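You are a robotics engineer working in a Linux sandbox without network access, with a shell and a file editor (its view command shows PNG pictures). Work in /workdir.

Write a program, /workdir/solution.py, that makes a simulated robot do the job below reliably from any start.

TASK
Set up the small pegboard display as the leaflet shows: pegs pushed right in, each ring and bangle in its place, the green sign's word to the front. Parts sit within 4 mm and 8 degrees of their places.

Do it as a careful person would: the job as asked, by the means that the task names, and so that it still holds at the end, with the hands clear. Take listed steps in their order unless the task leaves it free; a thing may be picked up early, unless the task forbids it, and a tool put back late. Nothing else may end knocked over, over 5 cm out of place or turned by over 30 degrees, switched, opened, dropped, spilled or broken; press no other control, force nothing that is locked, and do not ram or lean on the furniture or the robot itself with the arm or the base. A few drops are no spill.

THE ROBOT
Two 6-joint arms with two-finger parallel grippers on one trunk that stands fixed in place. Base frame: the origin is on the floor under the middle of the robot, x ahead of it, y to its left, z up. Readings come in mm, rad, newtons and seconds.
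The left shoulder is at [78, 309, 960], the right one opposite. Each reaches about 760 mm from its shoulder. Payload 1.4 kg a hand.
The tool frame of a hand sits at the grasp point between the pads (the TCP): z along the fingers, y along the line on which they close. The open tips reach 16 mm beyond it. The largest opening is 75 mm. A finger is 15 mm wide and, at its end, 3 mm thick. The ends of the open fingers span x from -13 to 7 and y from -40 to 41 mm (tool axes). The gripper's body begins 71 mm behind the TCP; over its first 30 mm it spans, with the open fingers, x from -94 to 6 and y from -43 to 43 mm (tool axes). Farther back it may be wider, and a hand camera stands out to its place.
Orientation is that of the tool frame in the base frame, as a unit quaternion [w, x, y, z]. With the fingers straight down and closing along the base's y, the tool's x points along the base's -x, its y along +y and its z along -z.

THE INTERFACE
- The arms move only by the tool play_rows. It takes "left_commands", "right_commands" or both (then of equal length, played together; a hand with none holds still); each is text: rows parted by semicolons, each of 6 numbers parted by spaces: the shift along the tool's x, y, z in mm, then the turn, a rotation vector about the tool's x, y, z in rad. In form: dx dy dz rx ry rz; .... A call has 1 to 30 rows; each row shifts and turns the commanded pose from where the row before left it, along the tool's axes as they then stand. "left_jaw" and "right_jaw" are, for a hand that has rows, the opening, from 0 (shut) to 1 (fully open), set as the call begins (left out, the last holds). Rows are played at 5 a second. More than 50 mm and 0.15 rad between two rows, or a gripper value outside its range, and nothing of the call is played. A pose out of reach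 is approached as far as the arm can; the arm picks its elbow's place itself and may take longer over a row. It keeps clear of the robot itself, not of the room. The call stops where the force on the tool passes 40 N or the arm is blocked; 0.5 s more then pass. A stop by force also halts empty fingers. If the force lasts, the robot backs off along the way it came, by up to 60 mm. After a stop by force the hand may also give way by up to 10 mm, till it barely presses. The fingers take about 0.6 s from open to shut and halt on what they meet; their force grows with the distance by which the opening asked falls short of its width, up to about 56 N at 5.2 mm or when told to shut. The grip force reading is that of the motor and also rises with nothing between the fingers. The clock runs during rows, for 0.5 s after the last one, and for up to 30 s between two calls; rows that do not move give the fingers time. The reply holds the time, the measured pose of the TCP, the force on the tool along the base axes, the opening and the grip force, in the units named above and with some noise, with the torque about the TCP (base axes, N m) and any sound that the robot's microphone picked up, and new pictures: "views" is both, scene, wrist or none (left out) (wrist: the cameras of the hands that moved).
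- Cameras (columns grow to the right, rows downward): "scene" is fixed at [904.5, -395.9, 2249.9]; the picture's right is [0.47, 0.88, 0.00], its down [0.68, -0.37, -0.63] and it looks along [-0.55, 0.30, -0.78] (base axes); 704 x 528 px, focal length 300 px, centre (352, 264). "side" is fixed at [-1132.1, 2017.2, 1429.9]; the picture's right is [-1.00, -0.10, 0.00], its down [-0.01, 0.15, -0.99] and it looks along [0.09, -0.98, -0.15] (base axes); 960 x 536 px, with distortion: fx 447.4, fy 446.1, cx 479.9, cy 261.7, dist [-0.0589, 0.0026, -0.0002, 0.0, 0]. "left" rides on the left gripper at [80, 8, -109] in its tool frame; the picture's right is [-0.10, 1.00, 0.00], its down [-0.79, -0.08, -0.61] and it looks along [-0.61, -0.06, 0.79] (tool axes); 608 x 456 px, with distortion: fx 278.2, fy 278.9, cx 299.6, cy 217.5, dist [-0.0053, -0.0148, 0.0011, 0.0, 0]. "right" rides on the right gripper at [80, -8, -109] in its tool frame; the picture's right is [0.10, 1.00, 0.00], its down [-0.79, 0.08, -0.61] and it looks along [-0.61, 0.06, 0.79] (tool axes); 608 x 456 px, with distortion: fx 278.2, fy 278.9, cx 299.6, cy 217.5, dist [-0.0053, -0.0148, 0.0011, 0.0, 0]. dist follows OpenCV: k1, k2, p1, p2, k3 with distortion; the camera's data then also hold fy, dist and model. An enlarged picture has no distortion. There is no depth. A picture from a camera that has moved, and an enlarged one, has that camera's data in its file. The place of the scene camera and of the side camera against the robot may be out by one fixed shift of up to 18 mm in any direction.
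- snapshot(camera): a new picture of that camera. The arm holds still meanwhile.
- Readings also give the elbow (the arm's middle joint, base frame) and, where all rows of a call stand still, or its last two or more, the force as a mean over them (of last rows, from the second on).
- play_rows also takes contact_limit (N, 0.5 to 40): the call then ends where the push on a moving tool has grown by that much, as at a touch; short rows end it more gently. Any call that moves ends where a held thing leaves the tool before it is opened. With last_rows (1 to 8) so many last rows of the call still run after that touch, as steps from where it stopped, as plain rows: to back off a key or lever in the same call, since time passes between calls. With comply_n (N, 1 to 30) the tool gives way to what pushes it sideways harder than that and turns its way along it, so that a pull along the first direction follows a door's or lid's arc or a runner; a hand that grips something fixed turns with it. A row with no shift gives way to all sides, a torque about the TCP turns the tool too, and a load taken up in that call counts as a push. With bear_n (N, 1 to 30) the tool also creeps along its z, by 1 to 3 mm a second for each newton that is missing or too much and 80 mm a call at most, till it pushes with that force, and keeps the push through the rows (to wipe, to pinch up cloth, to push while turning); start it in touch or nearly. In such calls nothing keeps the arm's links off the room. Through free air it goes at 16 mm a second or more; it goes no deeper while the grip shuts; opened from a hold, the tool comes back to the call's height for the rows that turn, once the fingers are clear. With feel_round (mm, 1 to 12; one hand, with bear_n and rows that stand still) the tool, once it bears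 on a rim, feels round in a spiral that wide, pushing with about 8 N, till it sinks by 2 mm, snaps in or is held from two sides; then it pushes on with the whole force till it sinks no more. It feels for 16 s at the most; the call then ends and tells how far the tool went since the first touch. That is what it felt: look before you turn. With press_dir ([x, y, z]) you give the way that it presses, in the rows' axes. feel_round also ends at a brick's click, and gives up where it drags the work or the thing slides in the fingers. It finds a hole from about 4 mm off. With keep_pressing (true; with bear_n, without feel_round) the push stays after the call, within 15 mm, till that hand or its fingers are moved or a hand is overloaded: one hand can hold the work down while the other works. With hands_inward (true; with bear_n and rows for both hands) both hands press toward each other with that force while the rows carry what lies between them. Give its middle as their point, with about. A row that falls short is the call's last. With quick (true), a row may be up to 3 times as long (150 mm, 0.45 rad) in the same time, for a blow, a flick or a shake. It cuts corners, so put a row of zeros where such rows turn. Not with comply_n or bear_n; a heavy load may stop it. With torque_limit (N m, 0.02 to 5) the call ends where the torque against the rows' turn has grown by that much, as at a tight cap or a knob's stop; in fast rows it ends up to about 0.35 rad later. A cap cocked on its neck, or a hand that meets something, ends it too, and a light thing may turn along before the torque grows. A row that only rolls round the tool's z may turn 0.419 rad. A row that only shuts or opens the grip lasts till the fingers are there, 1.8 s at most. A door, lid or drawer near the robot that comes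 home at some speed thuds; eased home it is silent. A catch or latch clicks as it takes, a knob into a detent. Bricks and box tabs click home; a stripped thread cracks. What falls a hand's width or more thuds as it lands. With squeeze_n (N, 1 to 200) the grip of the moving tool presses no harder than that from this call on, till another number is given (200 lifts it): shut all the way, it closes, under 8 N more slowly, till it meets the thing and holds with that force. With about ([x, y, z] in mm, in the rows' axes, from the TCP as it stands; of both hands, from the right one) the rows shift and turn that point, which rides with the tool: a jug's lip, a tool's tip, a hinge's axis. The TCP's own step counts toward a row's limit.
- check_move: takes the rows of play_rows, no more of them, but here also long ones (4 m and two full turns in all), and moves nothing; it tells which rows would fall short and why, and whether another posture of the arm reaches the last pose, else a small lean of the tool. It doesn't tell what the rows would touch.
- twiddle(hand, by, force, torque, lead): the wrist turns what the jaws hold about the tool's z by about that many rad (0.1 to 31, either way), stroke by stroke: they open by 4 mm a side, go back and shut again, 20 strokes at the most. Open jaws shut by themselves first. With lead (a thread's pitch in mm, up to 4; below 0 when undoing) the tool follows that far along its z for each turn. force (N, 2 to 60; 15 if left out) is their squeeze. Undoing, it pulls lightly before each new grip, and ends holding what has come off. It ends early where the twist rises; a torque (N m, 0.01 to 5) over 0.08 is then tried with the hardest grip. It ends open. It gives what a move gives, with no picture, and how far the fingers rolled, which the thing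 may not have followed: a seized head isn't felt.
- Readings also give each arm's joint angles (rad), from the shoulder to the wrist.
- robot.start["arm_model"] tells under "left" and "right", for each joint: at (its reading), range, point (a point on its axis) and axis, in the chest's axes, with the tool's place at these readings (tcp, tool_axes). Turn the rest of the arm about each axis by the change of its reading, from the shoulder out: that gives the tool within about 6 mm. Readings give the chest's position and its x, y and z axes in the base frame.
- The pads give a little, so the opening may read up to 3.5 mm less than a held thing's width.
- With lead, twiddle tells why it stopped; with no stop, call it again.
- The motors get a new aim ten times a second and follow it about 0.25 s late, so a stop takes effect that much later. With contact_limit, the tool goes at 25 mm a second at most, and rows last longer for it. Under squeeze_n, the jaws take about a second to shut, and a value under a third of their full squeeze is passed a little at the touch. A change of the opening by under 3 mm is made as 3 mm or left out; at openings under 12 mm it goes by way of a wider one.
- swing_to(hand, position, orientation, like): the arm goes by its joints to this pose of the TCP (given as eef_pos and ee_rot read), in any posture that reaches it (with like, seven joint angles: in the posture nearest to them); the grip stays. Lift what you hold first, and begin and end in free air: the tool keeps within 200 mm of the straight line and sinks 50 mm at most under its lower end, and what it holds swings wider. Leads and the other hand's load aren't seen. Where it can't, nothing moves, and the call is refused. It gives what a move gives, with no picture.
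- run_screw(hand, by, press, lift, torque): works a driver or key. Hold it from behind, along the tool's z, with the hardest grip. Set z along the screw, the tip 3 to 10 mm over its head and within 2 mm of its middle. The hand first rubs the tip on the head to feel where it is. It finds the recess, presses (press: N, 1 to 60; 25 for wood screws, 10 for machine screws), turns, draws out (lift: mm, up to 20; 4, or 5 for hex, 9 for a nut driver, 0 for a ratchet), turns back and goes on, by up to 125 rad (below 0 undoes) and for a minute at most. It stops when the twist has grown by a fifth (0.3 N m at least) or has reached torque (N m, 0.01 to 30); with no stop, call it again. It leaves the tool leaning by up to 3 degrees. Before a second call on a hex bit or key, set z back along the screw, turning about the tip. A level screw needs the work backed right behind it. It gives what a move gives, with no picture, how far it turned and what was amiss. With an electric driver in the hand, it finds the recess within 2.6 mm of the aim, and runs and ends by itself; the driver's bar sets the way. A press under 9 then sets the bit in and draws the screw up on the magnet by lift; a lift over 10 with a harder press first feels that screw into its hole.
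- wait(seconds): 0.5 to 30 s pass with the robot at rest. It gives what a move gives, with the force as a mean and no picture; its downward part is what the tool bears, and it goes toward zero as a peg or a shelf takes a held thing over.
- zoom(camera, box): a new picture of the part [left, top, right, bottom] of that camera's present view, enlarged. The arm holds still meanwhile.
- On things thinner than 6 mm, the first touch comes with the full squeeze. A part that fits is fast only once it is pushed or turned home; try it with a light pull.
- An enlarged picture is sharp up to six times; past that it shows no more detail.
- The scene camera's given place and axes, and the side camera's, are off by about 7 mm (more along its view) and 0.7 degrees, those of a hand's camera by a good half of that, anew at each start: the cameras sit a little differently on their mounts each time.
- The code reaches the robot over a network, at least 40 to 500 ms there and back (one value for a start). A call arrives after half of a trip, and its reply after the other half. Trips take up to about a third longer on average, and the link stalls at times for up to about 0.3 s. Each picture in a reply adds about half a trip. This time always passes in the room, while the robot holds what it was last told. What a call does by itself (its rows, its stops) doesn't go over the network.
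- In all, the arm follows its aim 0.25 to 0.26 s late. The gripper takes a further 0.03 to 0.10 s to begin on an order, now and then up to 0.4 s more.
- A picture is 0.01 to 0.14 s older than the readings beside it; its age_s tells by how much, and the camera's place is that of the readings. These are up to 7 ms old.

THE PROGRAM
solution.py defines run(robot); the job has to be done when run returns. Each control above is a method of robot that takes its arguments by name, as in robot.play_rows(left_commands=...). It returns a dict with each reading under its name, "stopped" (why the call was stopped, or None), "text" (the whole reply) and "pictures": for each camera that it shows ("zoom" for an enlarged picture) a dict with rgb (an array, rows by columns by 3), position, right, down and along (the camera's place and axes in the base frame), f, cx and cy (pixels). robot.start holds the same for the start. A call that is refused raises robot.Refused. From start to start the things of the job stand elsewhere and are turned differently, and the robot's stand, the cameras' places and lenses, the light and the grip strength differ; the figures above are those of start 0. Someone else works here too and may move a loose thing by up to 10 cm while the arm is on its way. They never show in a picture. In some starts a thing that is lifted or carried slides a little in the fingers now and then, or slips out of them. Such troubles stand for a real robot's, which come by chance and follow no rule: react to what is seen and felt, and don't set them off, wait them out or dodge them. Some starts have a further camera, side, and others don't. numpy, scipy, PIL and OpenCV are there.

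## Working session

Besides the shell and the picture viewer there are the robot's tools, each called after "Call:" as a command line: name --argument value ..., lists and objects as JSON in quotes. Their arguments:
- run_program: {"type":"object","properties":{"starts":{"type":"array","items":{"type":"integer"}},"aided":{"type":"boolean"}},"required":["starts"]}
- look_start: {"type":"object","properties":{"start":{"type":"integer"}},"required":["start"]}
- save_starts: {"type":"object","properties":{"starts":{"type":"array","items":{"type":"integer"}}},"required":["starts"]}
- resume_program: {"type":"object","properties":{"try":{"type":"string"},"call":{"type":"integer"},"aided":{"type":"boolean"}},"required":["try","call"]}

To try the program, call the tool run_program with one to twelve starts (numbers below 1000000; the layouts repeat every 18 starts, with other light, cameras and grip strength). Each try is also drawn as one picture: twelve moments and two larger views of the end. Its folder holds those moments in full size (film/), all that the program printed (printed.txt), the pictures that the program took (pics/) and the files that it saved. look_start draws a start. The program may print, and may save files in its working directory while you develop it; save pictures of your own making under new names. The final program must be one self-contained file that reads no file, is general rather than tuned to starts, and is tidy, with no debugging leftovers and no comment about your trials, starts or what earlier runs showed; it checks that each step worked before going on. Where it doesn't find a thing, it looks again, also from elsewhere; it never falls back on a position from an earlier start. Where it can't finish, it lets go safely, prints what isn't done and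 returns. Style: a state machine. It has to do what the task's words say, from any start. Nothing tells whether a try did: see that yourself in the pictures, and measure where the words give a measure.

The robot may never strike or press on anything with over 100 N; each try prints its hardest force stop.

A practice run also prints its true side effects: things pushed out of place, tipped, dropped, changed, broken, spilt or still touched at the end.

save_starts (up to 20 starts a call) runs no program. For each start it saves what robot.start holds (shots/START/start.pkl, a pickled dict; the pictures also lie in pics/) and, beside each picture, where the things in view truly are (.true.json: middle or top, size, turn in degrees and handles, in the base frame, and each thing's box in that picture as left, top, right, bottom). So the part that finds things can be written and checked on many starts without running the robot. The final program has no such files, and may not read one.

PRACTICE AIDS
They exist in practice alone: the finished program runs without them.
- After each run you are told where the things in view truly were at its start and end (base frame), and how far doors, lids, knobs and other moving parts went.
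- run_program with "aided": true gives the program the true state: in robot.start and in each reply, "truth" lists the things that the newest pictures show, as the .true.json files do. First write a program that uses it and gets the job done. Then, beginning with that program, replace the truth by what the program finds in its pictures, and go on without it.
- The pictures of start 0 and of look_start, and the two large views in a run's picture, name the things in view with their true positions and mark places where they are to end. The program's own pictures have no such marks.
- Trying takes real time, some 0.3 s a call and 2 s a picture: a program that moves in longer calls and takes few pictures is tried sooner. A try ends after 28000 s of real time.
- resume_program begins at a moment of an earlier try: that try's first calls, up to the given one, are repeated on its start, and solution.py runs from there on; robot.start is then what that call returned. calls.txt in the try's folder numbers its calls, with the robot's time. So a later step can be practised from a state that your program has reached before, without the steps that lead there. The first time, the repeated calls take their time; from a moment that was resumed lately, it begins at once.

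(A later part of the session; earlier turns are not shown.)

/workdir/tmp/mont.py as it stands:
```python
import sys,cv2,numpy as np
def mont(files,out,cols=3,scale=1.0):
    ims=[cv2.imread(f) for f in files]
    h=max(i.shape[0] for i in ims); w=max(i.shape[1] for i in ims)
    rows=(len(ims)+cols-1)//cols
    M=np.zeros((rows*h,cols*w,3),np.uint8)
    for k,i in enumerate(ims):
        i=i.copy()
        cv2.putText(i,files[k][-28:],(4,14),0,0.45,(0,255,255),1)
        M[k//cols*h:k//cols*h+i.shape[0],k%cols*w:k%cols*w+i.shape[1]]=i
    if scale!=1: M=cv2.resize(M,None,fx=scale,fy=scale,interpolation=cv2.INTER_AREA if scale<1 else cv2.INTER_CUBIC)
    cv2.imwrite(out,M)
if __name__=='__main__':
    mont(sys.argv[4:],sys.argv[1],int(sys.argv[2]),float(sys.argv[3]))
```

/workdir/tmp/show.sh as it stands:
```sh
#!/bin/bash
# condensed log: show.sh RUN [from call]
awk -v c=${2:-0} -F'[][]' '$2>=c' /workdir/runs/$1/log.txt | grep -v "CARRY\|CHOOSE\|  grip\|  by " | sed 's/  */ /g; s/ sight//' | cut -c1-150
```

Call:
run_program --starts '[36,37,38,39,40,41,42,43]' --aided true

```text
start 36: the program ran to its end; ended at 1255 s after 640 calls; force stops 0; side effects: show peg is still touched; picture: runs/058_start36/film.png
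truly, at the start (base frame, mm): display foot middle [670.0, -21.0, 757.0], turned -86.0 degrees; small pegboard middle [653.0, 291.0, 865.0], turned -4.0 degrees; display peg middle [397.0, 30.0, 759.0], turned -82.0 degrees; display peg middle [403.0, -8.0, 759.0], turned -82.0 degrees; display peg middle [408.0, -43.0, 759.0], turned -82.0 degrees; display peg middle [413.0, -79.0, 759.0], turned -82.0 degrees; display peg middle [418.0, -115.0, 759.0], turned -82.0 degrees; display peg middle [423.0, -150.0, 759.0], turned -82.0 degrees; ring shelf middle [494.0, 96.0, 748.0], turned -1.0 degrees; ring cone middle [677.0, -272.0, 764.0], turned 8.0 degrees; wide band ring middle [546.0, -162.0, 744.0], turned -110.0 degrees; ring cone middle [530.0, -71.0, 764.0], turned 106.0 degrees; wide band ring middle [608.0, -240.0, 744.0], turned -110.0 degrees; resin bangle middle [495.0, -332.0, 748.0], turned -93.0 degrees; resin bangle middle [410.0, -230.0, 748.0], turned -90.0 degrees; resin bangle middle [391.0, -342.0, 748.0], turned -113.0 degrees
truly, at the end (base frame, mm): display foot middle [572.0, 3.0, 757.0], turned -64.0 degrees; small pegboard middle [579.0, 6.0, 864.0], turned -64.0 degrees; display peg middle [512.0, 73.0, 945.0], turned 118.0 degrees; display peg middle [589.0, -87.0, 855.0], turned 105.0 degrees; display peg middle [498.0, -8.0, 959.0], turned 160.0 degrees; display peg middle [551.0, -7.0, 810.0], turned 115.0 degrees; display peg middle [511.0, 74.0, 810.0], turned 116.0 degrees; display peg middle [423.0, -143.0, 759.0], turned -81.0 degrees; ring shelf middle [411.0, 145.0, 748.0], turned 46.0 degrees; ring cone middle [677.0, -272.0, 764.0], turned 8.0 degrees; wide band ring middle [546.0, -162.0, 744.0], turned -110.0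 degrees; wide band ring middle [608.0, -240.0, 744.0], turned -110.0 degrees; resin bangle middle [495.0, -332.0, 748.0], turned -93.0 degrees; resin bangle middle [410.0, -230.0, 748.0], turned -90.0 degrees; resin bangle middle [391.0, -342.0, 748.0], turned -113.0 degrees; resin bangle middle [503.0, -236.0, 748.0], turned -87.0 degrees
place: a peg does not find its hole
place: the peg is not where it was
place: the peg is not where it was
place: a peg does not find its hole

start 37: the program ran to its end; ended at 498 s after 218 calls; force stops 0; side effects: none; picture: runs/058_start37/film.png
truly, at the start (base frame, mm): display foot middle [466.0, 83.0, 757.0], turned -92.0 degrees; small pegboard middle [473.0, 362.0, 865.0], turned -4.0 degrees; display peg middle [278.0, 168.0, 759.0], turned -79.0 degrees; display peg middle [285.0, 130.0, 759.0], turned -79.0 degrees; display peg middle [292.0, 95.0, 759.0], turned -79.0 degrees; display peg middle [299.0, 60.0, 759.0], turned -79.0 degrees; display peg middle [307.0, 24.0, 759.0], turned -79.0 degrees; display peg middle [314.0, -11.0, 759.0], turned -79.0 degrees; ring shelf middle [289.0, 294.0, 748.0], turned -79.0 degrees; ring cone middle [571.0, -87.0, 764.0], turned -59.0 degrees; wide band ring middle [435.0, -106.0, 744.0], turned -69.0 degrees; ring cone middle [521.0, -165.0, 764.0], turned -49.0 degrees; wide band ring middle [493.0, -259.0, 744.0], turned -86.0 degrees; resin bangle middle [354.0, -230.0, 748.0], turned -84.0 degrees; resin bangle middle [261.0, -125.0, 748.0], turned -88.0 degrees; resin bangle middle [245.0, -248.0, 748.0], turned -88.0 degrees
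truly, at the end (base frame, mm): display foot middle [520.0, 96.0, 757.0], turned -76.0 degrees; small pegboard middle [527.0, 99.0, 863.0], turned -76.0 degrees; display peg middle [277.0, 168.0, 759.0], turned -79.0 degrees; display peg middle [285.0, 131.0, 759.0], turned -79.0 degrees; display peg middle [292.0, 95.0, 759.0], turned -79.0 degrees; display peg middle [299.0, 60.0, 759.0], turned -79.0 degrees; display peg middle [475.0, 167.0, 782.0], turned 41.0 degrees; display peg middle [314.0, -11.0, 759.0], turned -79.0 degrees; ring shelf middle [289.0, 294.0, 748.0], turned -79.0 degrees; ring cone middle [571.0, -87.0, 764.0], turned -59.0 degrees; ring cone middle [521.0, -165.0, 764.0], turned -49.0 degrees; wide band ring middle [493.0, -259.0, 744.0], turned -86.0 degrees; resin bangle middle [354.0, -230.0, 748.0], turned -84.0 degrees; resin bangle middle [261.0, -125.0, 748.0], turned -88.0 degrees; resin bangle middle [245.0, -248.0, 748.0], turned -88.0 degrees; resin bangle middle [361.0, -128.0, 748.0], turned -78.0 degrees
check: the peg is not where it was
search: the peg is not where it was
search: the peg is not where it was
search: the peg is not where it was

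start 38: the program ran to its end; ended at 1875 s after 1310 calls; force stops 0; side effects: none; picture: runs/058_start38/film.png
truly, at the start (base frame, mm): display foot middle [519.0, -43.0, 757.0], turned -78.0 degrees; small pegboard middle [476.0, 272.0, 865.0], turned -2.0 degrees; display peg middle [269.0, 58.0, 759.0], turned -101.0 degrees; display peg middle [262.0, 21.0, 759.0], turned -101.0 degrees; display peg middle [255.0, -15.0, 759.0], turned -101.0 degrees; display peg middle [248.0, -50.0, 759.0], turned -101.0 degrees; display peg middle [241.0, -85.0, 759.0], turned -101.0 degrees; display peg middle [234.0, -121.0, 759.0], turned -101.0 degrees; ring shelf middle [277.0, 146.0, 748.0], turned -19.0 degrees; ring cone middle [363.0, -117.0, 764.0], turned -91.0 degrees; wide band ring middle [471.0, -266.0, 744.0], turned -105.0 degrees; ring cone middle [576.0, -241.0, 764.0], turned -102.0 degrees; wide band ring middle [458.0, -340.0, 744.0], turned -72.0 degrees; resin bangle middle [379.0, -351.0, 748.0], turned -90.0 degrees; resin bangle middle [254.0, -224.0, 748.0], turned 81.0 degrees; resin bangle middle [241.0, -340.0, 748.0], turned -100.0 degrees
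truly, at the end (base frame, mm): display foot middle [521.0, -37.0, 757.0], turned -77.0 degrees; small pegboard middle [527.0, -35.0, 864.0], turned -77.0 degrees; display peg middle [496.0, -43.0, 944.0], turned 104.0 degrees; display peg middle [477.0, 46.0, 809.0], turned 108.0 degrees; display peg middle [476.0, 45.0, 944.0], turned 105.0 degrees; display peg middle [514.0, -131.0, 944.0], turned 104.0 degrees; ring shelf middle [481.0, 1.0, 817.0], turned 103.0 degrees; ring cone middle [470.0, 35.0, 845.0], turned -62.0 degrees; wide band ring middle [469.0, 35.0, 855.0], turned -45.0 degrees; ring cone middle [489.0, -36.0, 846.0], turned 106.0 degrees; wide band ring middle [488.0, -36.0, 856.0], turned 119.0 degrees; resin bangle middle [512.0, -130.0, 830.0], turned -83.0 degrees; resin bangle middle [473.0, 45.0, 920.0], turned 102.0 degrees; resin bangle middle [491.0, -45.0, 920.0], turned -81.0 degrees; resin bangle middle [512.0, -130.0, 920.0], turned -76.0 degrees; header sign middle [525.0, -33.0, 990.0], turned -77.0 degrees
check: the ring is off by 0.5 mm and 8 degrees
check: the ring is off by 0.4 mm and 8 degrees
check: the ring is off by 1.2 mm and 6 degrees
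check: the sign is off by 4.1 mm and 1 degrees
check: the sign is off by 3.9 mm and 1 degrees
check: the sign is off by 4.0 mm and 1 degrees
check: the sign is off by 3.0 mm and 0 degrees

start 39: the program did not end by itself; ended at 123 s after 76 calls; force stops 0; side effects: none; picture: runs/058_start39/film.png
truly, at the start (base frame, mm): display foot middle [584.0, 123.0, 757.0], turned -89.0 degrees; small pegboard middle [555.0, 429.0, 865.0], turned -2.0 degrees; display peg middle [433.0, 197.0, 759.0], turned -104.0 degrees; display peg middle [424.0, 160.0, 759.0], turned -104.0 degrees; display peg middle [416.0, 125.0, 759.0], turned -104.0 degrees; display peg middle [407.0, 90.0, 759.0], turned -104.0 degrees; display peg middle [398.0, 55.0, 759.0], turned -104.0 degrees; display peg middle [390.0, 20.0, 759.0], turned -104.0 degrees; ring shelf middle [393.0, 280.0, 748.0], turned -2.0 degrees; ring cone middle [690.0, 24.0, 764.0], turned -39.0 degrees; wide band ring middle [607.0, -119.0, 744.0], turned -94.0 degrees; ring cone middle [650.0, -70.0, 764.0], turned 97.0 degrees; wide band ring middle [562.0, -120.0, 744.0], turned -121.0 degrees; resin bangle middle [480.0, -200.0, 748.0], turned -92.0 degrees; resin bangle middle [370.0, -80.0, 748.0], turned -91.0 degrees; resin bangle middle [363.0, -186.0, 748.0], turned -91.0 degrees
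truly, at the end (base frame, mm): display foot middle [584.0, 123.0, 757.0], turned -89.0 degrees; small pegboard middle [555.0, 429.0, 865.0], turned -2.0 degrees; display peg middle [433.0, 197.0, 759.0], turned -104.0 degrees; display peg middle [424.0, 160.0, 759.0], turned -104.0 degrees; display peg middle [416.0, 125.0, 759.0], turned -104.0 degrees; display peg middle [407.0, 90.0, 759.0], turned -104.0 degrees; display peg middle [398.0, 55.0, 759.0], turned -104.0 degrees; display peg middle [390.0, 20.0, 759.0], turned -104.0 degrees; ring shelf middle [393.0, 280.0, 748.0], turned -2.0 degrees; ring cone middle [690.0, 24.0, 764.0], turned -39.0 degrees; wide band ring middle [607.0, -119.0, 744.0], turned -94.0 degrees; ring cone middle [650.0, -70.0, 764.0], turned 97.0 degrees; wide band ring middle [562.0, -120.0, 744.0], turned -121.0 degrees; resin bangle middle [480.0, -200.0, 748.0], turned -92.0 degrees; resin bangle middle [370.0, -80.0, 748.0], turned -91.0 degrees; resin bangle middle [363.0, -186.0, 748.0], turned -91.0 degrees

start 40: the program ran to its end; ended at 263 s after 139 calls; force stops 0; side effects: none; picture: runs/058_start40/film.png
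truly, at the start (base frame, mm): display foot middle [600.0, -35.0, 757.0], turned -83.0 degrees; small pegboard middle [452.0, 271.0, 865.0], turned -11.0 degrees; display peg middle [377.0, 47.0, 759.0], turned -88.0 degrees; display peg middle [378.0, 8.0, 759.0], turned -88.0 degrees; display peg middle [380.0, -28.0, 759.0], turned -88.0 degrees; display peg middle [381.0, -64.0, 759.0], turned -88.0 degrees; display peg middle [382.0, -100.0, 759.0], turned -88.0 degrees; display peg middle [383.0, -135.0, 759.0], turned -88.0 degrees; ring shelf middle [418.0, 152.0, 748.0], turned 6.0 degrees; ring cone middle [481.0, -88.0, 764.0], turned -9.0 degrees; wide band ring middle [645.0, -292.0, 744.0], turned 11.0 degrees; ring cone middle [695.0, -366.0, 764.0], turned -174.0 degrees; wide band ring middle [593.0, -298.0, 744.0], turned -61.0 degrees; resin bangle middle [472.0, -347.0, 748.0], turned -92.0 degrees; resin bangle middle [354.0, -234.0, 748.0], turned 103.0 degrees; resin bangle middle [360.0, -340.0, 748.0], turned -90.0 degrees
truly, at the end (base frame, mm): display foot middle [554.0, -37.0, 757.0], turned -64.0 degrees; small pegboard middle [452.0, 271.0, 865.0], turned -11.0 degrees; display peg middle [377.0, 47.0, 759.0], turned -88.0 degrees; display peg middle [378.0, 8.0, 759.0], turned -88.0 degrees; display peg middle [380.0, -28.0, 759.0], turned -88.0 degrees; display peg middle [381.0, -64.0, 759.0], turned -88.0 degrees; display peg middle [382.0, -100.0, 759.0], turned -88.0 degrees; display peg middle [383.0, -135.0, 759.0], turned -88.0 degrees; ring shelf middle [418.0, 152.0, 748.0], turned 6.0 degrees; ring cone middle [481.0, -88.0, 764.0], turned -9.0 degrees; wide band ring middle [645.0, -292.0, 744.0], turned 11.0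 degrees; ring cone middle [695.0, -366.0, 764.0], turned -174.0 degrees; wide band ring middle [593.0, -298.0, 744.0], turned -61.0 degrees; resin bangle middle [472.0, -347.0, 748.0], turned -92.0 degrees; resin bangle middle [354.0, -234.0, 748.0], turned 103.0 degrees; resin bangle middle [360.0, -340.0, 748.0], turned -90.0 degrees
pick: the board is not where it was
pick: the board is not where it was
pick: the board is not where it was
pick: the board is not where it was

start 41: the program ran to its end; ended at 992 s after 486 calls; force stops 0; side effects: none; picture: runs/058_start41/film.png
truly, at the start (base frame, mm): display foot middle [564.0, 16.0, 757.0], turned -95.0 degrees; small pegboard middle [491.0, 305.0, 865.0], turned -10.0 degrees; display peg middle [381.0, 112.0, 759.0], turned -101.0 degrees; display peg middle [374.0, 74.0, 759.0], turned -101.0 degrees; display peg middle [368.0, 39.0, 759.0], turned -101.0 degrees; display peg middle [361.0, 3.0, 759.0], turned -101.0 degrees; display peg middle [355.0, -32.0, 759.0], turned -101.0 degrees; display peg middle [348.0, -68.0, 759.0], turned -101.0 degrees; ring shelf middle [397.0, 194.0, 748.0], turned 1.0 degrees; ring cone middle [624.0, -293.0, 764.0], turned -127.0 degrees; wide band ring middle [609.0, -221.0, 744.0], turned -103.0 degrees; ring cone middle [679.0, -139.0, 764.0], turned 17.0 degrees; wide band ring middle [528.0, -191.0, 744.0], turned -154.0 degrees; resin bangle middle [479.0, -297.0, 748.0], turned -85.0 degrees; resin bangle middle [335.0, -177.0, 748.0], turned -89.0 degrees; resin bangle middle [378.0, -296.0, 748.0], turned -94.0 degrees
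truly, at the end (base frame, mm): display foot middle [580.0, 30.0, 757.0], turned -51.0 degrees; small pegboard middle [586.0, 34.0, 863.0], turned -51.0 degrees; display peg middle [381.0, 111.0, 759.0], turned -101.0 degrees; display peg middle [615.0, -59.0, 854.0], turned 126.0 degrees; display peg middle [368.0, 38.0, 759.0], turned -101.0 degrees; display peg middle [505.0, 84.0, 810.0], turned 127.0 degrees; display peg middle [562.0, 15.0, 810.0], turned 119.0 degrees; display peg middle [348.0, -68.0, 759.0], turned -101.0 degrees; ring shelf middle [397.0, 194.0, 748.0], turned 1.0 degrees; ring cone middle [624.0, -293.0, 764.0], turned -127.0 degrees; wide band ring middle [609.0, -221.0, 744.0], turned -103.0 degrees; ring cone middle [679.0, -139.0, 764.0], turned 17.0 degrees; wide band ring middle [528.0, -191.0, 744.0], turned -154.0 degrees; resin bangle middle [479.0, -297.0, 748.0], turned -85.0 degrees; resin bangle middle [335.0, -177.0, 748.0], turned -89.0 degrees; resin bangle middle [378.0, -296.0, 748.0], turned -94.0 degrees
place: a peg does not find its hole
place: a peg does not find its hole
place: a peg does not find its hole
check: the peg is off by 3.8 mm and 2 degrees

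start 42: the program did not end by itself; ended at 129 s after 76 calls; force stops 0; side effects: none; picture: runs/058_start42/film.png
truly, at the start (base frame, mm): display foot middle [491.0, 55.0, 757.0], turned -81.0 degrees; small pegboard middle [424.0, 368.0, 865.0], turned 3.0 degrees; display peg middle [219.0, 183.0, 759.0], turned -83.0 degrees; display peg middle [224.0, 145.0, 759.0], turned -83.0 degrees; display peg middle [228.0, 109.0, 759.0], turned -83.0 degrees; display peg middle [232.0, 74.0, 759.0], turned -83.0 degrees; display peg middle [236.0, 38.0, 759.0], turned -83.0 degrees; display peg middle [240.0, 2.0, 759.0], turned -83.0 degrees; ring shelf middle [233.0, 263.0, 748.0], turned 5.0 degrees; ring cone middle [466.0, -158.0, 764.0], turned -76.0 degrees; wide band ring middle [359.0, -157.0, 744.0], turned -113.0 degrees; ring cone middle [543.0, -196.0, 764.0], turned -69.0 degrees; wide band ring middle [427.0, -241.0, 744.0], turned 135.0 degrees; resin bangle middle [333.0, -235.0, 748.0], turned -84.0 degrees; resin bangle middle [209.0, -103.0, 748.0], turned -79.0 degrees; resin bangle middle [197.0, -209.0, 748.0], turned -94.0 degrees
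truly, at the end (base frame, mm): display foot middle [491.0, 55.0, 757.0], turned -81.0 degrees; small pegboard middle [424.0, 368.0, 865.0], turned 3.0 degrees; display peg middle [219.0, 183.0, 759.0], turned -83.0 degrees; display peg middle [224.0, 145.0, 759.0], turned -83.0 degrees; display peg middle [228.0, 109.0, 759.0], turned -83.0 degrees; display peg middle [232.0, 74.0, 759.0], turned -83.0 degrees; display peg middle [236.0, 38.0, 759.0], turned -83.0 degrees; display peg middle [240.0, 2.0, 759.0], turned -83.0 degrees; ring shelf middle [233.0, 263.0, 748.0], turned 5.0 degrees; ring cone middle [466.0, -158.0, 764.0], turned -76.0 degrees; wide band ring middle [359.0, -157.0, 744.0], turned -113.0 degrees; ring cone middle [543.0, -196.0, 764.0], turned -69.0 degrees; wide band ring middle [427.0, -241.0, 744.0], turned 135.0 degrees; resin bangle middle [333.0, -235.0, 748.0], turned -84.0 degrees; resin bangle middle [209.0, -103.0, 748.0], turned -79.0 degrees; resin bangle middle [197.0, -209.0, 748.0], turned -94.0 degrees

start 43: the program ran to its end; ended at 1660 s after 899 calls; force stops 0; side effects: none; picture: runs/058_start43/film.png
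truly, at the start (base frame, mm): display foot middle [430.0, -25.0, 757.0], turned -90.0 degrees; small pegboard middle [458.0, 286.0, 865.0], turned 4.0 degrees; display peg middle [246.0, 86.0, 759.0], turned -93.0 degrees; display peg middle [244.0, 48.0, 759.0], turned -93.0 degrees; display peg middle [242.0, 12.0, 759.0], turned -93.0 degrees; display peg middle [240.0, -24.0, 759.0], turned -93.0 degrees; display peg middle [238.0, -60.0, 759.0], turned -93.0 degrees; display peg middle [236.0, -96.0, 759.0], turned -93.0 degrees; ring shelf middle [282.0, 156.0, 748.0], turned 180.0 degrees; ring cone middle [555.0, -271.0, 764.0], turned -88.0 degrees; wide band ring middle [396.0, -254.0, 744.0], turned -59.0 degrees; ring cone middle [527.0, 10.0, 764.0], turned 108.0 degrees; wide band ring middle [428.0, -355.0, 744.0], turned -54.0 degrees; resin bangle middle [309.0, -327.0, 748.0], turned -89.0 degrees; resin bangle middle [193.0, -197.0, 748.0], turned -100.0 degrees; resin bangle middle [183.0, -313.0, 748.0], turned -89.0 degrees
truly, at the end (base frame, mm): display foot middle [480.0, -29.0, 757.0], turned -81.0 degrees; small pegboard middle [487.0, -28.0, 864.0], turned -81.0 degrees; display peg middle [456.0, -33.0, 945.0], turned 100.0 degrees; display peg middle [457.0, -33.0, 809.0], turned 104.0 degrees; display peg middle [440.0, 55.0, 945.0], turned 102.0 degrees; display peg middle [471.0, -121.0, 855.0], turned 102.0 degrees; display peg middle [442.0, 56.0, 809.0], turned 104.0 degrees; display peg middle [471.0, -122.0, 945.0], turned 100.0 degrees; ring shelf middle [444.0, 11.0, 818.0], turned -81.0 degrees; ring cone middle [438.0, 46.0, 846.0], turned -168.0 degrees; wide band ring middle [450.0, -23.0, 856.0], turned -161.0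 degrees; ring cone middle [450.0, -23.0, 846.0], turned -15.0 degrees; wide band ring middle [437.0, 46.0, 856.0], turned -127.0 degrees; resin bangle middle [309.0, -327.0, 748.0], turned -89.0 degrees; resin bangle middle [193.0, -197.0, 748.0], turned -100.0 degrees; resin bangle middle [183.0, -313.0, 748.0], turned -89.0 degrees
check: the ring is off by 0.2 mm and 9 degrees
check: the ring is off by 0.3 mm and 9 degrees
place: no free way for the right arm
pick: the ring is not where it was
pick: the orange is not where it was
pick: the orange is not where it was
pick: the orange is not where it was
pick: the orange is not where it was
```

```bash
cd /workdir; awk 'NR<16 || NR%12==0' tmp/mon.txt | head -50; for s in 39 42; do tail -5 runs/058_start$s/printed.txt; tail -3 runs/058_start$s/log.txt; done; for s in 36 37 38 40 41 43; do tail -1 runs/058_start$s/log.txt | cut -c1-100;  grep "[0-9]s$" runs/058_start$s/log.txt | tail -1; done
```

```text
01:42:14 310 1.70 1
01:42:34 310 1.21 1
01:42:54 567 0.87 9
01:43:14 845 0.82 17
01:43:34 914 0.59 17
01:43:54 1007 0.42 17
01:44:15 1787 1.35 17
01:44:35 2706 4.89 17
01:44:55 2351 8.04 17
01:45:15 2415 9.93 17
01:45:35 2295 11.20 17
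01:45:55 2359 11.78 17
01:46:15 2335 12.49 17
01:46:35 2332 12.85 17
01:46:55 2334 12.95 17
01:49:56 3649 12.13 17
01:55:32 1327 3.24 11
01:59:33 1081 0.98 9
02:03:33 1090 0.40 9
02:07:33 1099 0.21 9
02:11:33 956 0.36 7
02:15:34 729 0.22 5
02:19:34 341 0.15 1
02:23:35 309 0.01 1
[0] SURVEY  0s
[0] SURVEY  0s
[637] RECOVER peg 1711s
[637] RECOVER peg 1711s
[218] RECOVER peg 973s
[218] RECOVER peg 973s
[1310] RECOVER sign 2042s
[1310] RECOVER sign 2042s
[138] RECOVER board 718s
[138] RECOVER board 718s
[486] RECOVER peg 1477s
[486] RECOVER peg 1477s
[898] RECOVER orange 2042s
[898] RECOVER orange 2042s
```

```bash
cd /workdir; bash tmp/show.sh 058_start40 0 | cut -c1-130| head -40; echo; bash tmp/show.sh 058_start43 850 | tail -22; ls runs/058_start40/*.jpg runs/058_start43/s08[6-9]*.jpg | xargs -n1 basename | tr '\n' ' '
```

```text
[0] SURVEY 0s
[76] aligned 15 [0.84 1.05 2.02]
[76] foot [593.57 -30.25 7.68]
[76] PREPARE 564s
[76] SLIDE board 610s
[80] foot sup 0.95 n 203 d [ 0.5 0.9 -1. ] [-0.1 0.3 0.1] err [ 0.6 0.6 -1.1]
[83] foot sup 0.99 n 213 d [ 0.8 0.5 -0.9] [ 0.2 -0.5 0.1] err [ 1.5 1.1 -2.1]
[85] settle 1.01 in 1
[94] foot sup 0.94 n 239 d [ 1.1 0.2 -0.9] [-0. 0.3 -1. ] err [ 0.3 0.8 -0.9]
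[94] foot [547.79 -31.57 26.9 ] goal [548. -30.25 28. ]
[94] PREPARE board 637s
[94] PICK board 638s
[99] board FAILED sup 1.00 n 23 d [ 0.1 0.2 -0.4] [ 0.1 -0.1 -0.1] err [ 0.2 -0.6 -0.1]
[99] TROUBLE the board is not where it was ['pick', 'approach']
[99] RECOVER board 645s
[100] SEARCH board 646s
[106] PICK board 662s
[110] board sup 1.00 n 25 d [ 0.5 0.6 -1. ] [-0.4 -0.1 0.1] err [ 1.7 -1.8 -0.2]
[113] board FAILED sup 0.81 n 16 d [ 0.2 0.2 -0.1] [ 0. -0. 0.1] err [ 1.8 -1.6 -0.3]
[113] TROUBLE the board is not where it was ['pick', 'approach']
[113] RECOVER board 672s
[114] SEARCH board 673s
[120] PICK board 687s
[124] board sup 1.00 n 24 d [ 0.5 0.7 -1.3] [-0.3 -0.2 0.1] err [ 1.4 -1.7 -0.4]
[127] board FAILED sup 1.00 n 18 d [0.1 0.1 0.1] [-0.1 -0.1 0.1] err [ 1.5 -1.6 -0.3]
[127] TROUBLE the board is not where it was ['pick', 'approach']
[127] RECOVER board 697s
[128] SEARCH board 697s
[134] PICK board 712s
[138] board FAILED sup 1.00 n 23 d [ 1. 0.6 -0.8] [-0.4 -0.2 0.1] err [ 1.8 -1.8 -0.2]
[138] TROUBLE the board is not where it was ['pick', 'approach']
[138] RECOVER board 718s

[861] shelf sup 0.85 n 93 d [-0.1 0. 0.3] [-0.3 -1.4 -0. ] err [-0.1 0.4 -0.2]
[861] cone sup 0.62 n 129 d [ 1.6 1.4 -0.1] [-0.4 0.8 0. ] err [-1.2 0.5 1.9]
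[861] misfit 2.1 mm 0.9 deg [ 1.75 1.16 -0.19]
[861] PICK orange 1979s
[865] orange FAILED sup 1.00 n 16 d [1.4 0.6 0. ] [-0. 0. -0.] err [1.9 0.3 1. ]
[865] TROUBLE the orange is not where it was ['pick', 'approach']
[865] RECOVER orange 1985s
[866] SEARCH orange 1985s
[872] PICK orange 1999s
[876] orange FAILED sup 1.00 n 15 d [ 0.5 1.1 -0. ] [-0. 0. 0.] err [1. 1. 2.5]
[876] TROUBLE the orange is not where it was ['pick', 'approach']
[876] RECOVER orange 2003s
[877] SEARCH orange 2004s
[883] PICK orange 2018s
[887] orange FAILED sup 1.00 n 7 d [-0. 0.7 -0. ] [0. 0. 0.] err [0.4 0.3 2.7]
[887] TROUBLE the orange is not where it was ['pick', 'approach']
[887] RECOVER orange 2022s
[888] SEARCH orange 2023s
[894] PICK orange 2038s
[898] orange FAILED sup 1.00 n 10 d [0.3 0.9 0. ] [-0. 0. 0.] err [0.9 0.7 2.5]
[898] TROUBLE the orange is not where it was ['pick', 'approach']
[898] RECOVER orange 2042s
s0080.jpg s0083.jpg s0094.jpg s0099.jpg s0110.jpg s0113.jpg s0124.jpg s0127.jpg s0138.jpg s0861.jpg s0865.jpg s0876.jpg s0887.jpg s0898.jpg 
```

```bash
cd /workdir; python tmp/mont.py tmp/m.jpg 2 0.9 runs/058_start40/s0099.jpg runs/058_start40/s0113.jpg runs/058_start43/s0865.jpg runs/058_start43/s0887.jpg
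```

```text
(no output)
```

View /workdir/tmp/m.jpg

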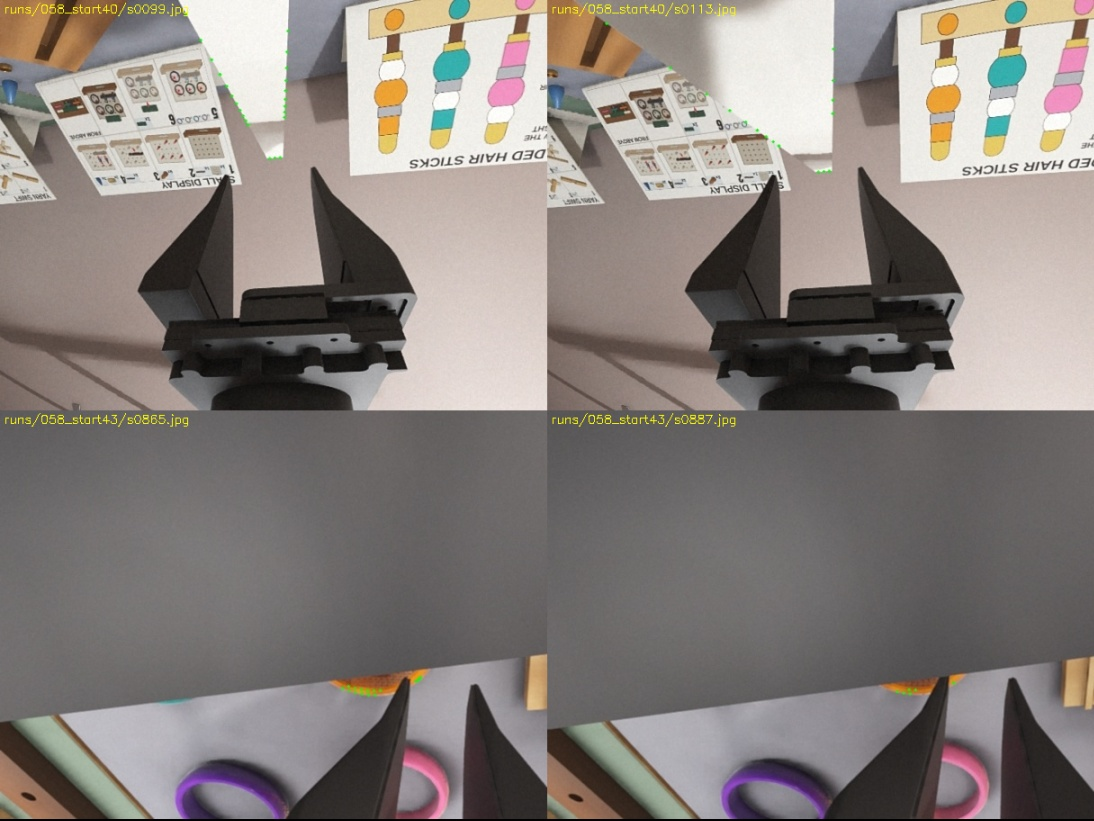

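```bash
cd /workdir; for s in 36 37 38 41 43; do echo "== $s"; grep "wiggle\|PLACE peg\|TROUBLE\|  by \|misfit" runs/058_start$s/log.txt | awk '/PLACE peg/{printf "\n%s:", $1; next} /wiggle/{gsub(/[][]/," "); printf " (%.0f,%.0f,%.0f)",$4,$5,$6; next} /TROUBLE/{printf " T:%s %s %s %s",$4,$5,$6,$7} /misfit/{printf " m%s",$3} /  by /{printf " by-%s%s",substr($3,1,1),$4}' | cut -c1-260; done
```

```text
== 36
 by-l2 by-l7 by-l3 m0.5 by-r3
[250]: (0,0,3) (0,0,13) m1.3 by-r3
[318]: (-0,1,7) (0,0,15) m1.2 by-r4
[388]: (-1,0,8) (-0,0,18) m1.1 by-r4
[451]: (-0,-0,5) (0,-0,14) m1.2 by-r3
[522]: (1,-0,4) (2,-0,2) (4,1,1) (1,1,2) (0,1,2) (2,1,4) (3,1,5) (2,0,7) (5,-3,9) T:peg does not find
[566]: T:peg is not where
[576]: T:peg is not where
[586]: (-1,2,7) (1,2,7) (3,-1,9) (2,-4,11) (2,-7,13) (-1,-10,16) (-1,-10,16) (2,-8,18) (-1,-4,21) T:peg does not find
== 37
 by-l2 m0.3 by-l2
[173]: (-0,-4,4) (-4,-3,3) (2,-3,3) (1,-2,3) (1,-1,8) (1,-1,14) T:peg is not where m0.0 T:peg is not where T:peg is not where T:peg is not where
== 38
 by-l3 m1.4 by-r2
[161]: (-2,2,4) (-1,0,9) (-1,2,18) m1.3 by-r2
[226]: (-2,1,5) (-1,1,13) m1.3 by-r2
[290]: (-1,-0,6) (1,-0,15) m2.2 by-r2
[363]: (-0,1,5) (0,-0,12) m1.1 by-r2
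[425]: (2,3,4) (1,-0,2) (0,-1,3) (-0,-1,16) m1.0 by-r2
[496]: (4,2,5) (6,3,3) (1,-1,3) (0,-0,13) m3.0 by-r6 m2.2 by-r3 T:ring is off by m0.5 by-r3 m0.5 by-r2 m1.5 by-r3 T:ring is off by m0.4 by-r3 T:ring is off by m1.2 by-r3 m0.8 by-r6 by-l0 m2.0 by-r6 m1.2 by-r5 m1.7 by-l3 m2.4 by-r5 m2.5 by-l4 T:sign is off by m
== 41
 by-l2 m0.5 by-r3
[186]: (-3,2,5) (-4,3,14) m1.2 by-r3
[248]: (-2,2,5) (-3,4,14) m1.3 by-r5
[312]: (3,3,6) (4,2,7) (3,1,8) (2,0,8) (-2,-2,8) (-3,-1,8) (2,-3,8) (5,0,8) (4,1,9) T:peg does not find
[356]: (3,2,6) (5,2,11) (9,2,10) (16,3,9) (17,3,10) (21,2,9) (24,-0,9) (25,-4,9) (5,5,9) T:peg does not find
[401]: (-2,2,7) (2,1,10) (5,-0,10) (10,1,10) (15,1,9) (19,0,10) (22,-2,9) (21,-4,9) (24,-7,9) T:peg does not find
[446]: (2,1,8) (4,-2,9) (2,-6,15) T:peg is off by m3.8
== 43
 by-r6 by-l2 m0.7 by-r2
[213]: (-3,2,6) (-3,3,15) m1.3 by-r2
[276]: (-2,1,5) (-2,1,14) m1.3 by-r2
[338]: (1,-0,7) (2,-2,16) m1.1 by-r2
[407]: (-1,0,6) (-0,-1,13) m1.8 by-r2
[473]: (-0,1,6) (1,0,13) m1.0 by-r2
[535]: (0,0,6) (0,-0,15) m1.0 by-r6 m2.2 by-r3 T:ring is off by m0.2 by-r3 T:ring is off by m0.3 by-r3 m0.5 by-r1 T:free way for the m1.4 T:ring is not where by-r3 m0.2 by-r2 m2.1 T:orange is not where T:orange is not where T:orange is not where T:orange is no
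```

```bash
cd /workdir; bash tmp/show.sh 058_start37 150 | cut -c1-130| head -42
```

```text
[150] settle 0.83 in 1
[155] peg held sup 0.95 n 129 d [-0.6 -0.2 0.9] [-0. -1.5 -0.7] err [ 0.3 -0.1 -0.2]
[155] HAND_OVER peg 817s
[158] peg held sup 0.69 n 129 d [ 0.3 0.1 -0.8] [-0. 1.3 0.1] err [-1.5 -1.2 -0.5]
[162] peg held sup 0.69 n 185 d [-1. -1.9 3. ] [0. 0.3 1. ] err [ 1.8 -1.9 1.6]
[167] settle 0.45 in 4
[173] peg held sup 0.96 n 140 d [ 0.4 -0. 0. ] [ 0.5 -1.1 -0.7] err [ 2. -1.6 2. ]
[173] PLACE peg 856s
[177] board sup 0.98 n 44 d [-0. -0.4 -0. ] [ 0. -0.1 0.1] err [ 0.4 -0.1 -0.5]
[177] peg held sup 0.91 n 144 d [0. 0.1 0. ] [ 0. -0.1 -0. ] err [ 1. -1.1 0.6]
[180] board sup 1.00 n 46 d [ 0.5 -0.2 -0.4] [-0. 0. -0.1] err [ 0.9 -0.3 -0.9]
[180] peg held sup 0.89 n 141 d [0. 0. 0.] [-0.1 -0.2 0.1] err [ 0.9 -1.9 0.6]
[183] board sup 1.00 n 55 d [-0.8 1.6 0.1] [-0.1 0. 0.3] err [ 0. 1.2 -0.8]
[185] settle 0.56 in 2
[186] wiggle 4.5 [-0.4 -3.57 4.35]
[188] board sup 0.98 n 53 d [ 4.5 0.1 -0. ] [-0.2 0.6 -1. ] err [ 1.5 -0.6 -0.8]
[189] wiggle 6.0 [-4.04 -3.12 3.07]
[191] board sup 0.98 n 66 d [2.5 1.5 0.1] [ 0. -0.1 -1. ] err [ 1. -0. -0.7]
[192] wiggle 6.7 [ 1.58 -3.32 3.43]
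[194] board sup 1.00 n 59 d [ 3.5 2.5 -0.2] [-0.1 0.1 -1.3] err [ 1.5 -0.5 -0.8]
[195] wiggle 7.4 [ 1. -1.68 3.3 ]
[197] board sup 0.98 n 58 d [0.7 0.6 0.4] [ 0.2 -0.7 -0.7] err [ 1.1 0.2 -0.5]
[197] entered 2.3 False [ 1.71 -4.98 2.31]
[198] wiggle 8.1 [ 0.94 -1.49 8.2 ]
[200] board sup 1.00 n 67 d [ 0.6 -0.4 -0.3] [-0. 0.2 -0. ] err [ 1.7 -0.2 -0.8]
[201] wiggle 4.0 [ 1.45 -1.04 14.11]
[203] board sup 0.97 n 65 d [1.1 0.2 0.2] [-0.1 0.4 -0.1] err [ 0.8 0. -0.6]
[203] entered 8.0 True [ 2.38 -1.04 12.98]
[209] settle 0.46 in 2
[212] CHECK peg 948s
[214] board sup 0.98 n 62 d [-1.1 -0.1 0.2] [ 0.2 -0.6 -0. ] err [ 1.7 -0.1 0.6]
[214] peg FAILED sup -0.01 n 150 d [-0.6 -0.5 -1. ] [ 0.3 -1.2 0.3] err [ 1.1 11. 28.3]
[214] peg FAILED sup 0.03 n 151 d [-3.9 -1.3 -1. ] [ 0.2 -1. 0.4] err [-2.2 10.1 28.3]
[218] board sup 0.99 n 98 d [-0.5 -0.3 0.9] [-0.1 0.1 -0.2] err [ 1.2 -0.4 1.5]
[218] peg FAILED sup -0.12 n 166 d [ 0.3 -0. -0.1] [ 0. -0.2 0.1] err [ 1.5 11.2 30. ]
[218] peg FAILED sup 0.13 n 166 d [ 0.5 0.1 -0. ] [ 0. -0.1 -0. ] err [ 1.8 11.4 30.1]
[218] TROUBLE the peg is not where it was ['check']
[218] misfit 0.0 mm 0.0 deg [0. 0. 0.]
[218] RECOVER peg 959s
[218] SEARCH peg 959s
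[218] TROUBLE the peg is not where it was ['search']
[218] RECOVER peg 964s
```

```bash
cd /workdir; ls runs/058_start41/s03[1-5]*.jpg runs/058_start36/s05[2-9]*.jpg | xargs -n1 basename | tr '\n' ' '; python tmp/mont.py tmp/m.jpg 3 0.8 runs/058_start37/s0183.jpg runs/058_start37/s0191.jpg runs/058_start37/s0197.jpg runs/058_start37/s0200.jpg runs/058_start37/s0203.jpg runs/058_start37/s0214.jpg
```

```text
s0522.jpg s0525.jpg s0528.jpg s0531.jpg s0537.jpg s0540.jpg s0543.jpg s0546.jpg s0549.jpg s0552.jpg s0555.jpg s0558.jpg s0561.jpg s0566.jpg s0569.jpg s0572.jpg s0576.jpg s0579.jpg s0582.jpg s0586.jpg s0589.jpg s0592.jpg s0312.jpg s0315.jpg s0318.jpg s0321.jpg s0327.jpg s0330.jpg s0333.jpg s0336.jpg s0339.jpg s0342.jpg s0345.jpg s0348.jpg s0351.jpg s0356.jpg s0359.jpg 
```

View /workdir/tmp/m.jpg

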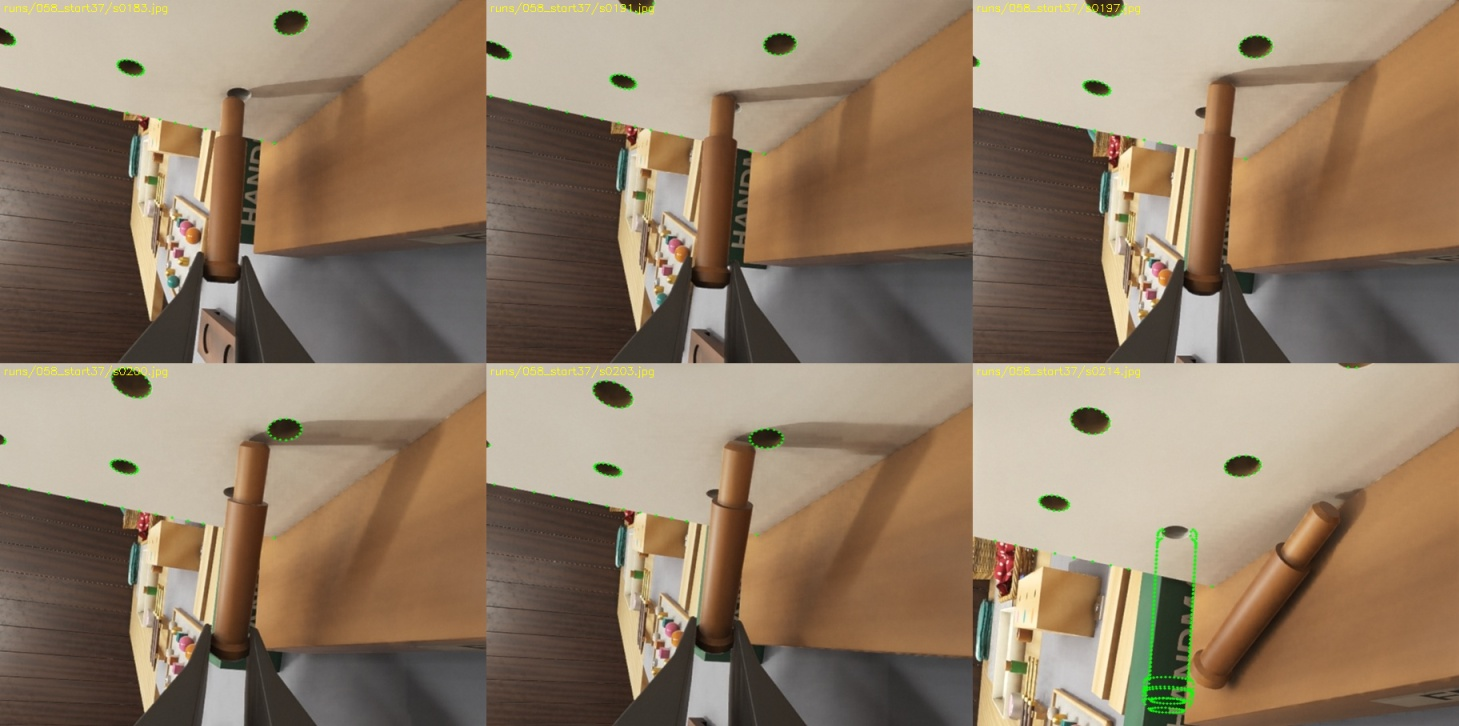

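```bash
cd /workdir; r=runs/058_start41; q=runs/058_start36; python tmp/mont.py tmp/m.jpg 4 0.62 $r/s0321.jpg $r/s0327.jpg $r/s0333.jpg $r/s0339.jpg $r/s0345.jpg $r/s0351.jpg $q/s0531.jpg $q/s0537.jpg $q/s0543.jpg $q/s0549.jpg $q/s0555.jpg $q/s0561.jpg; bash tmp/show.sh 058_start41 312 | head -34 | cut -c1-110
```

```text
[312] peg held sup 0.50 n 143 d [-0. 0.4 3.7] [ 0.3 -2.8 -0.2] err [ 4.2 -2. -0.7]
[312] PLACE peg 1063s
[315] board sup 0.93 n 113 d [ 0.5 0.9 -0.7] [0.1 0. 0.2] err [ 0.2 -0.4 0.3]
[315] peg held sup 0.89 n 141 d [-0.3 0. 0.7] [ 0. 0.1 -0. ] err [ 5.1 -0.9 -0.4]
[318] board sup 0.96 n 91 d [-0.2 0.1 0.1] [-0. -0. 0.1] err [ 0.1 -0.3 0.4]
[318] peg held sup 0.85 n 145 d [ 0. -0. 0.1] [ 0.1 0.2 -0. ] err [ 5.2 -1.2 -0.8]
[321] board sup 0.94 n 104 d [ 0.2 0.3 -0.2] [ 0. -0. -0.] err [ 0.2 -0. 0.2]
[324] settle 0.60 in 3
[325] wiggle 4.5 [2.55 2.56 6.31]
[327] board sup 0.98 n 100 d [ 2.3 0.3 -0.2] [-0.2 0.6 0.3] err [ 0.5 0.3 -0.9]
[327] entered 2.3 False [3.51 3.15 4.12]
[328] wiggle 6.0 [3.81 2.28 7.46]
[330] board sup 0.98 n 95 d [ 2.2 0.3 -0. ] [-0. 0.1 0.9] err [ 0.7 0.7 -0.9]
[330] entered 2.3 False [4.67 3.18 4.2 ]
[331] wiggle 6.7 [2.67 0.77 8.32]
[333] board sup 0.98 n 98 d [ 2.9 -0. 0.1] [ 0.1 -0.1 1. ] err [ 0.6 0.7 -0.8]
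[333] entered 2.3 False [3.69 2.1 4.17]
[334] wiggle 7.4 [2.41 0.35 8.11]
[336] board sup 1.00 n 99 d [2.8 0.3 0.1] [-0. 0.1 0.9] err [ 0.4 0.1 -0.8]
[336] entered 2.3 False [2.3 1.23 4.23]
[337] wiggle 8.1 [-2.03 -2.19 7.9 ]
[339] board sup 0.95 n 104 d [ 2.8 -0.1 -0.2] [-0. 0. 1.] err [ 0.3 0.1 -1. ]
[339] entered 2.3 False [-2.91 -0.88 4.17]
[340] wiggle 8.8 [-3.36 -1.17 8.5 ]
[342] board sup 0.98 n 107 d [ 3.4 0.4 -0.2] [-0.1 -0. 1.1] err [ 0.6 0.5 -1.2]
[342] entered 2.3 False [-3.61 -0.32 4.17]
[343] wiggle 9.0 [ 1.51 -2.53 7.8 ]
[345] board sup 0.96 n 99 d [2.5 0.3 0.3] [ 0.1 -0. 0.8] err [ 1.1 -0.1 -0.9]
[345] entered 2.3 False [ 3.17 -0.53 4.26]
[346] wiggle 9.0 [4.84 0.2 8.31]
[348] board sup 0.96 n 92 d [ 3. 0.3 -0.1] [ 0.1 -0.1 1.1] err [ 1. 0.3 -1. ]
[348] entered 2.3 False [5.67 1.29 4.15]
[349] wiggle 9.0 [4.33 0.96 8.81]
[351] board sup 0.96 n 94 d [ 2.9 0.8 -0.4] [-0.1 0.1 1.1] err [ 1. 0.1 -1.4]
```

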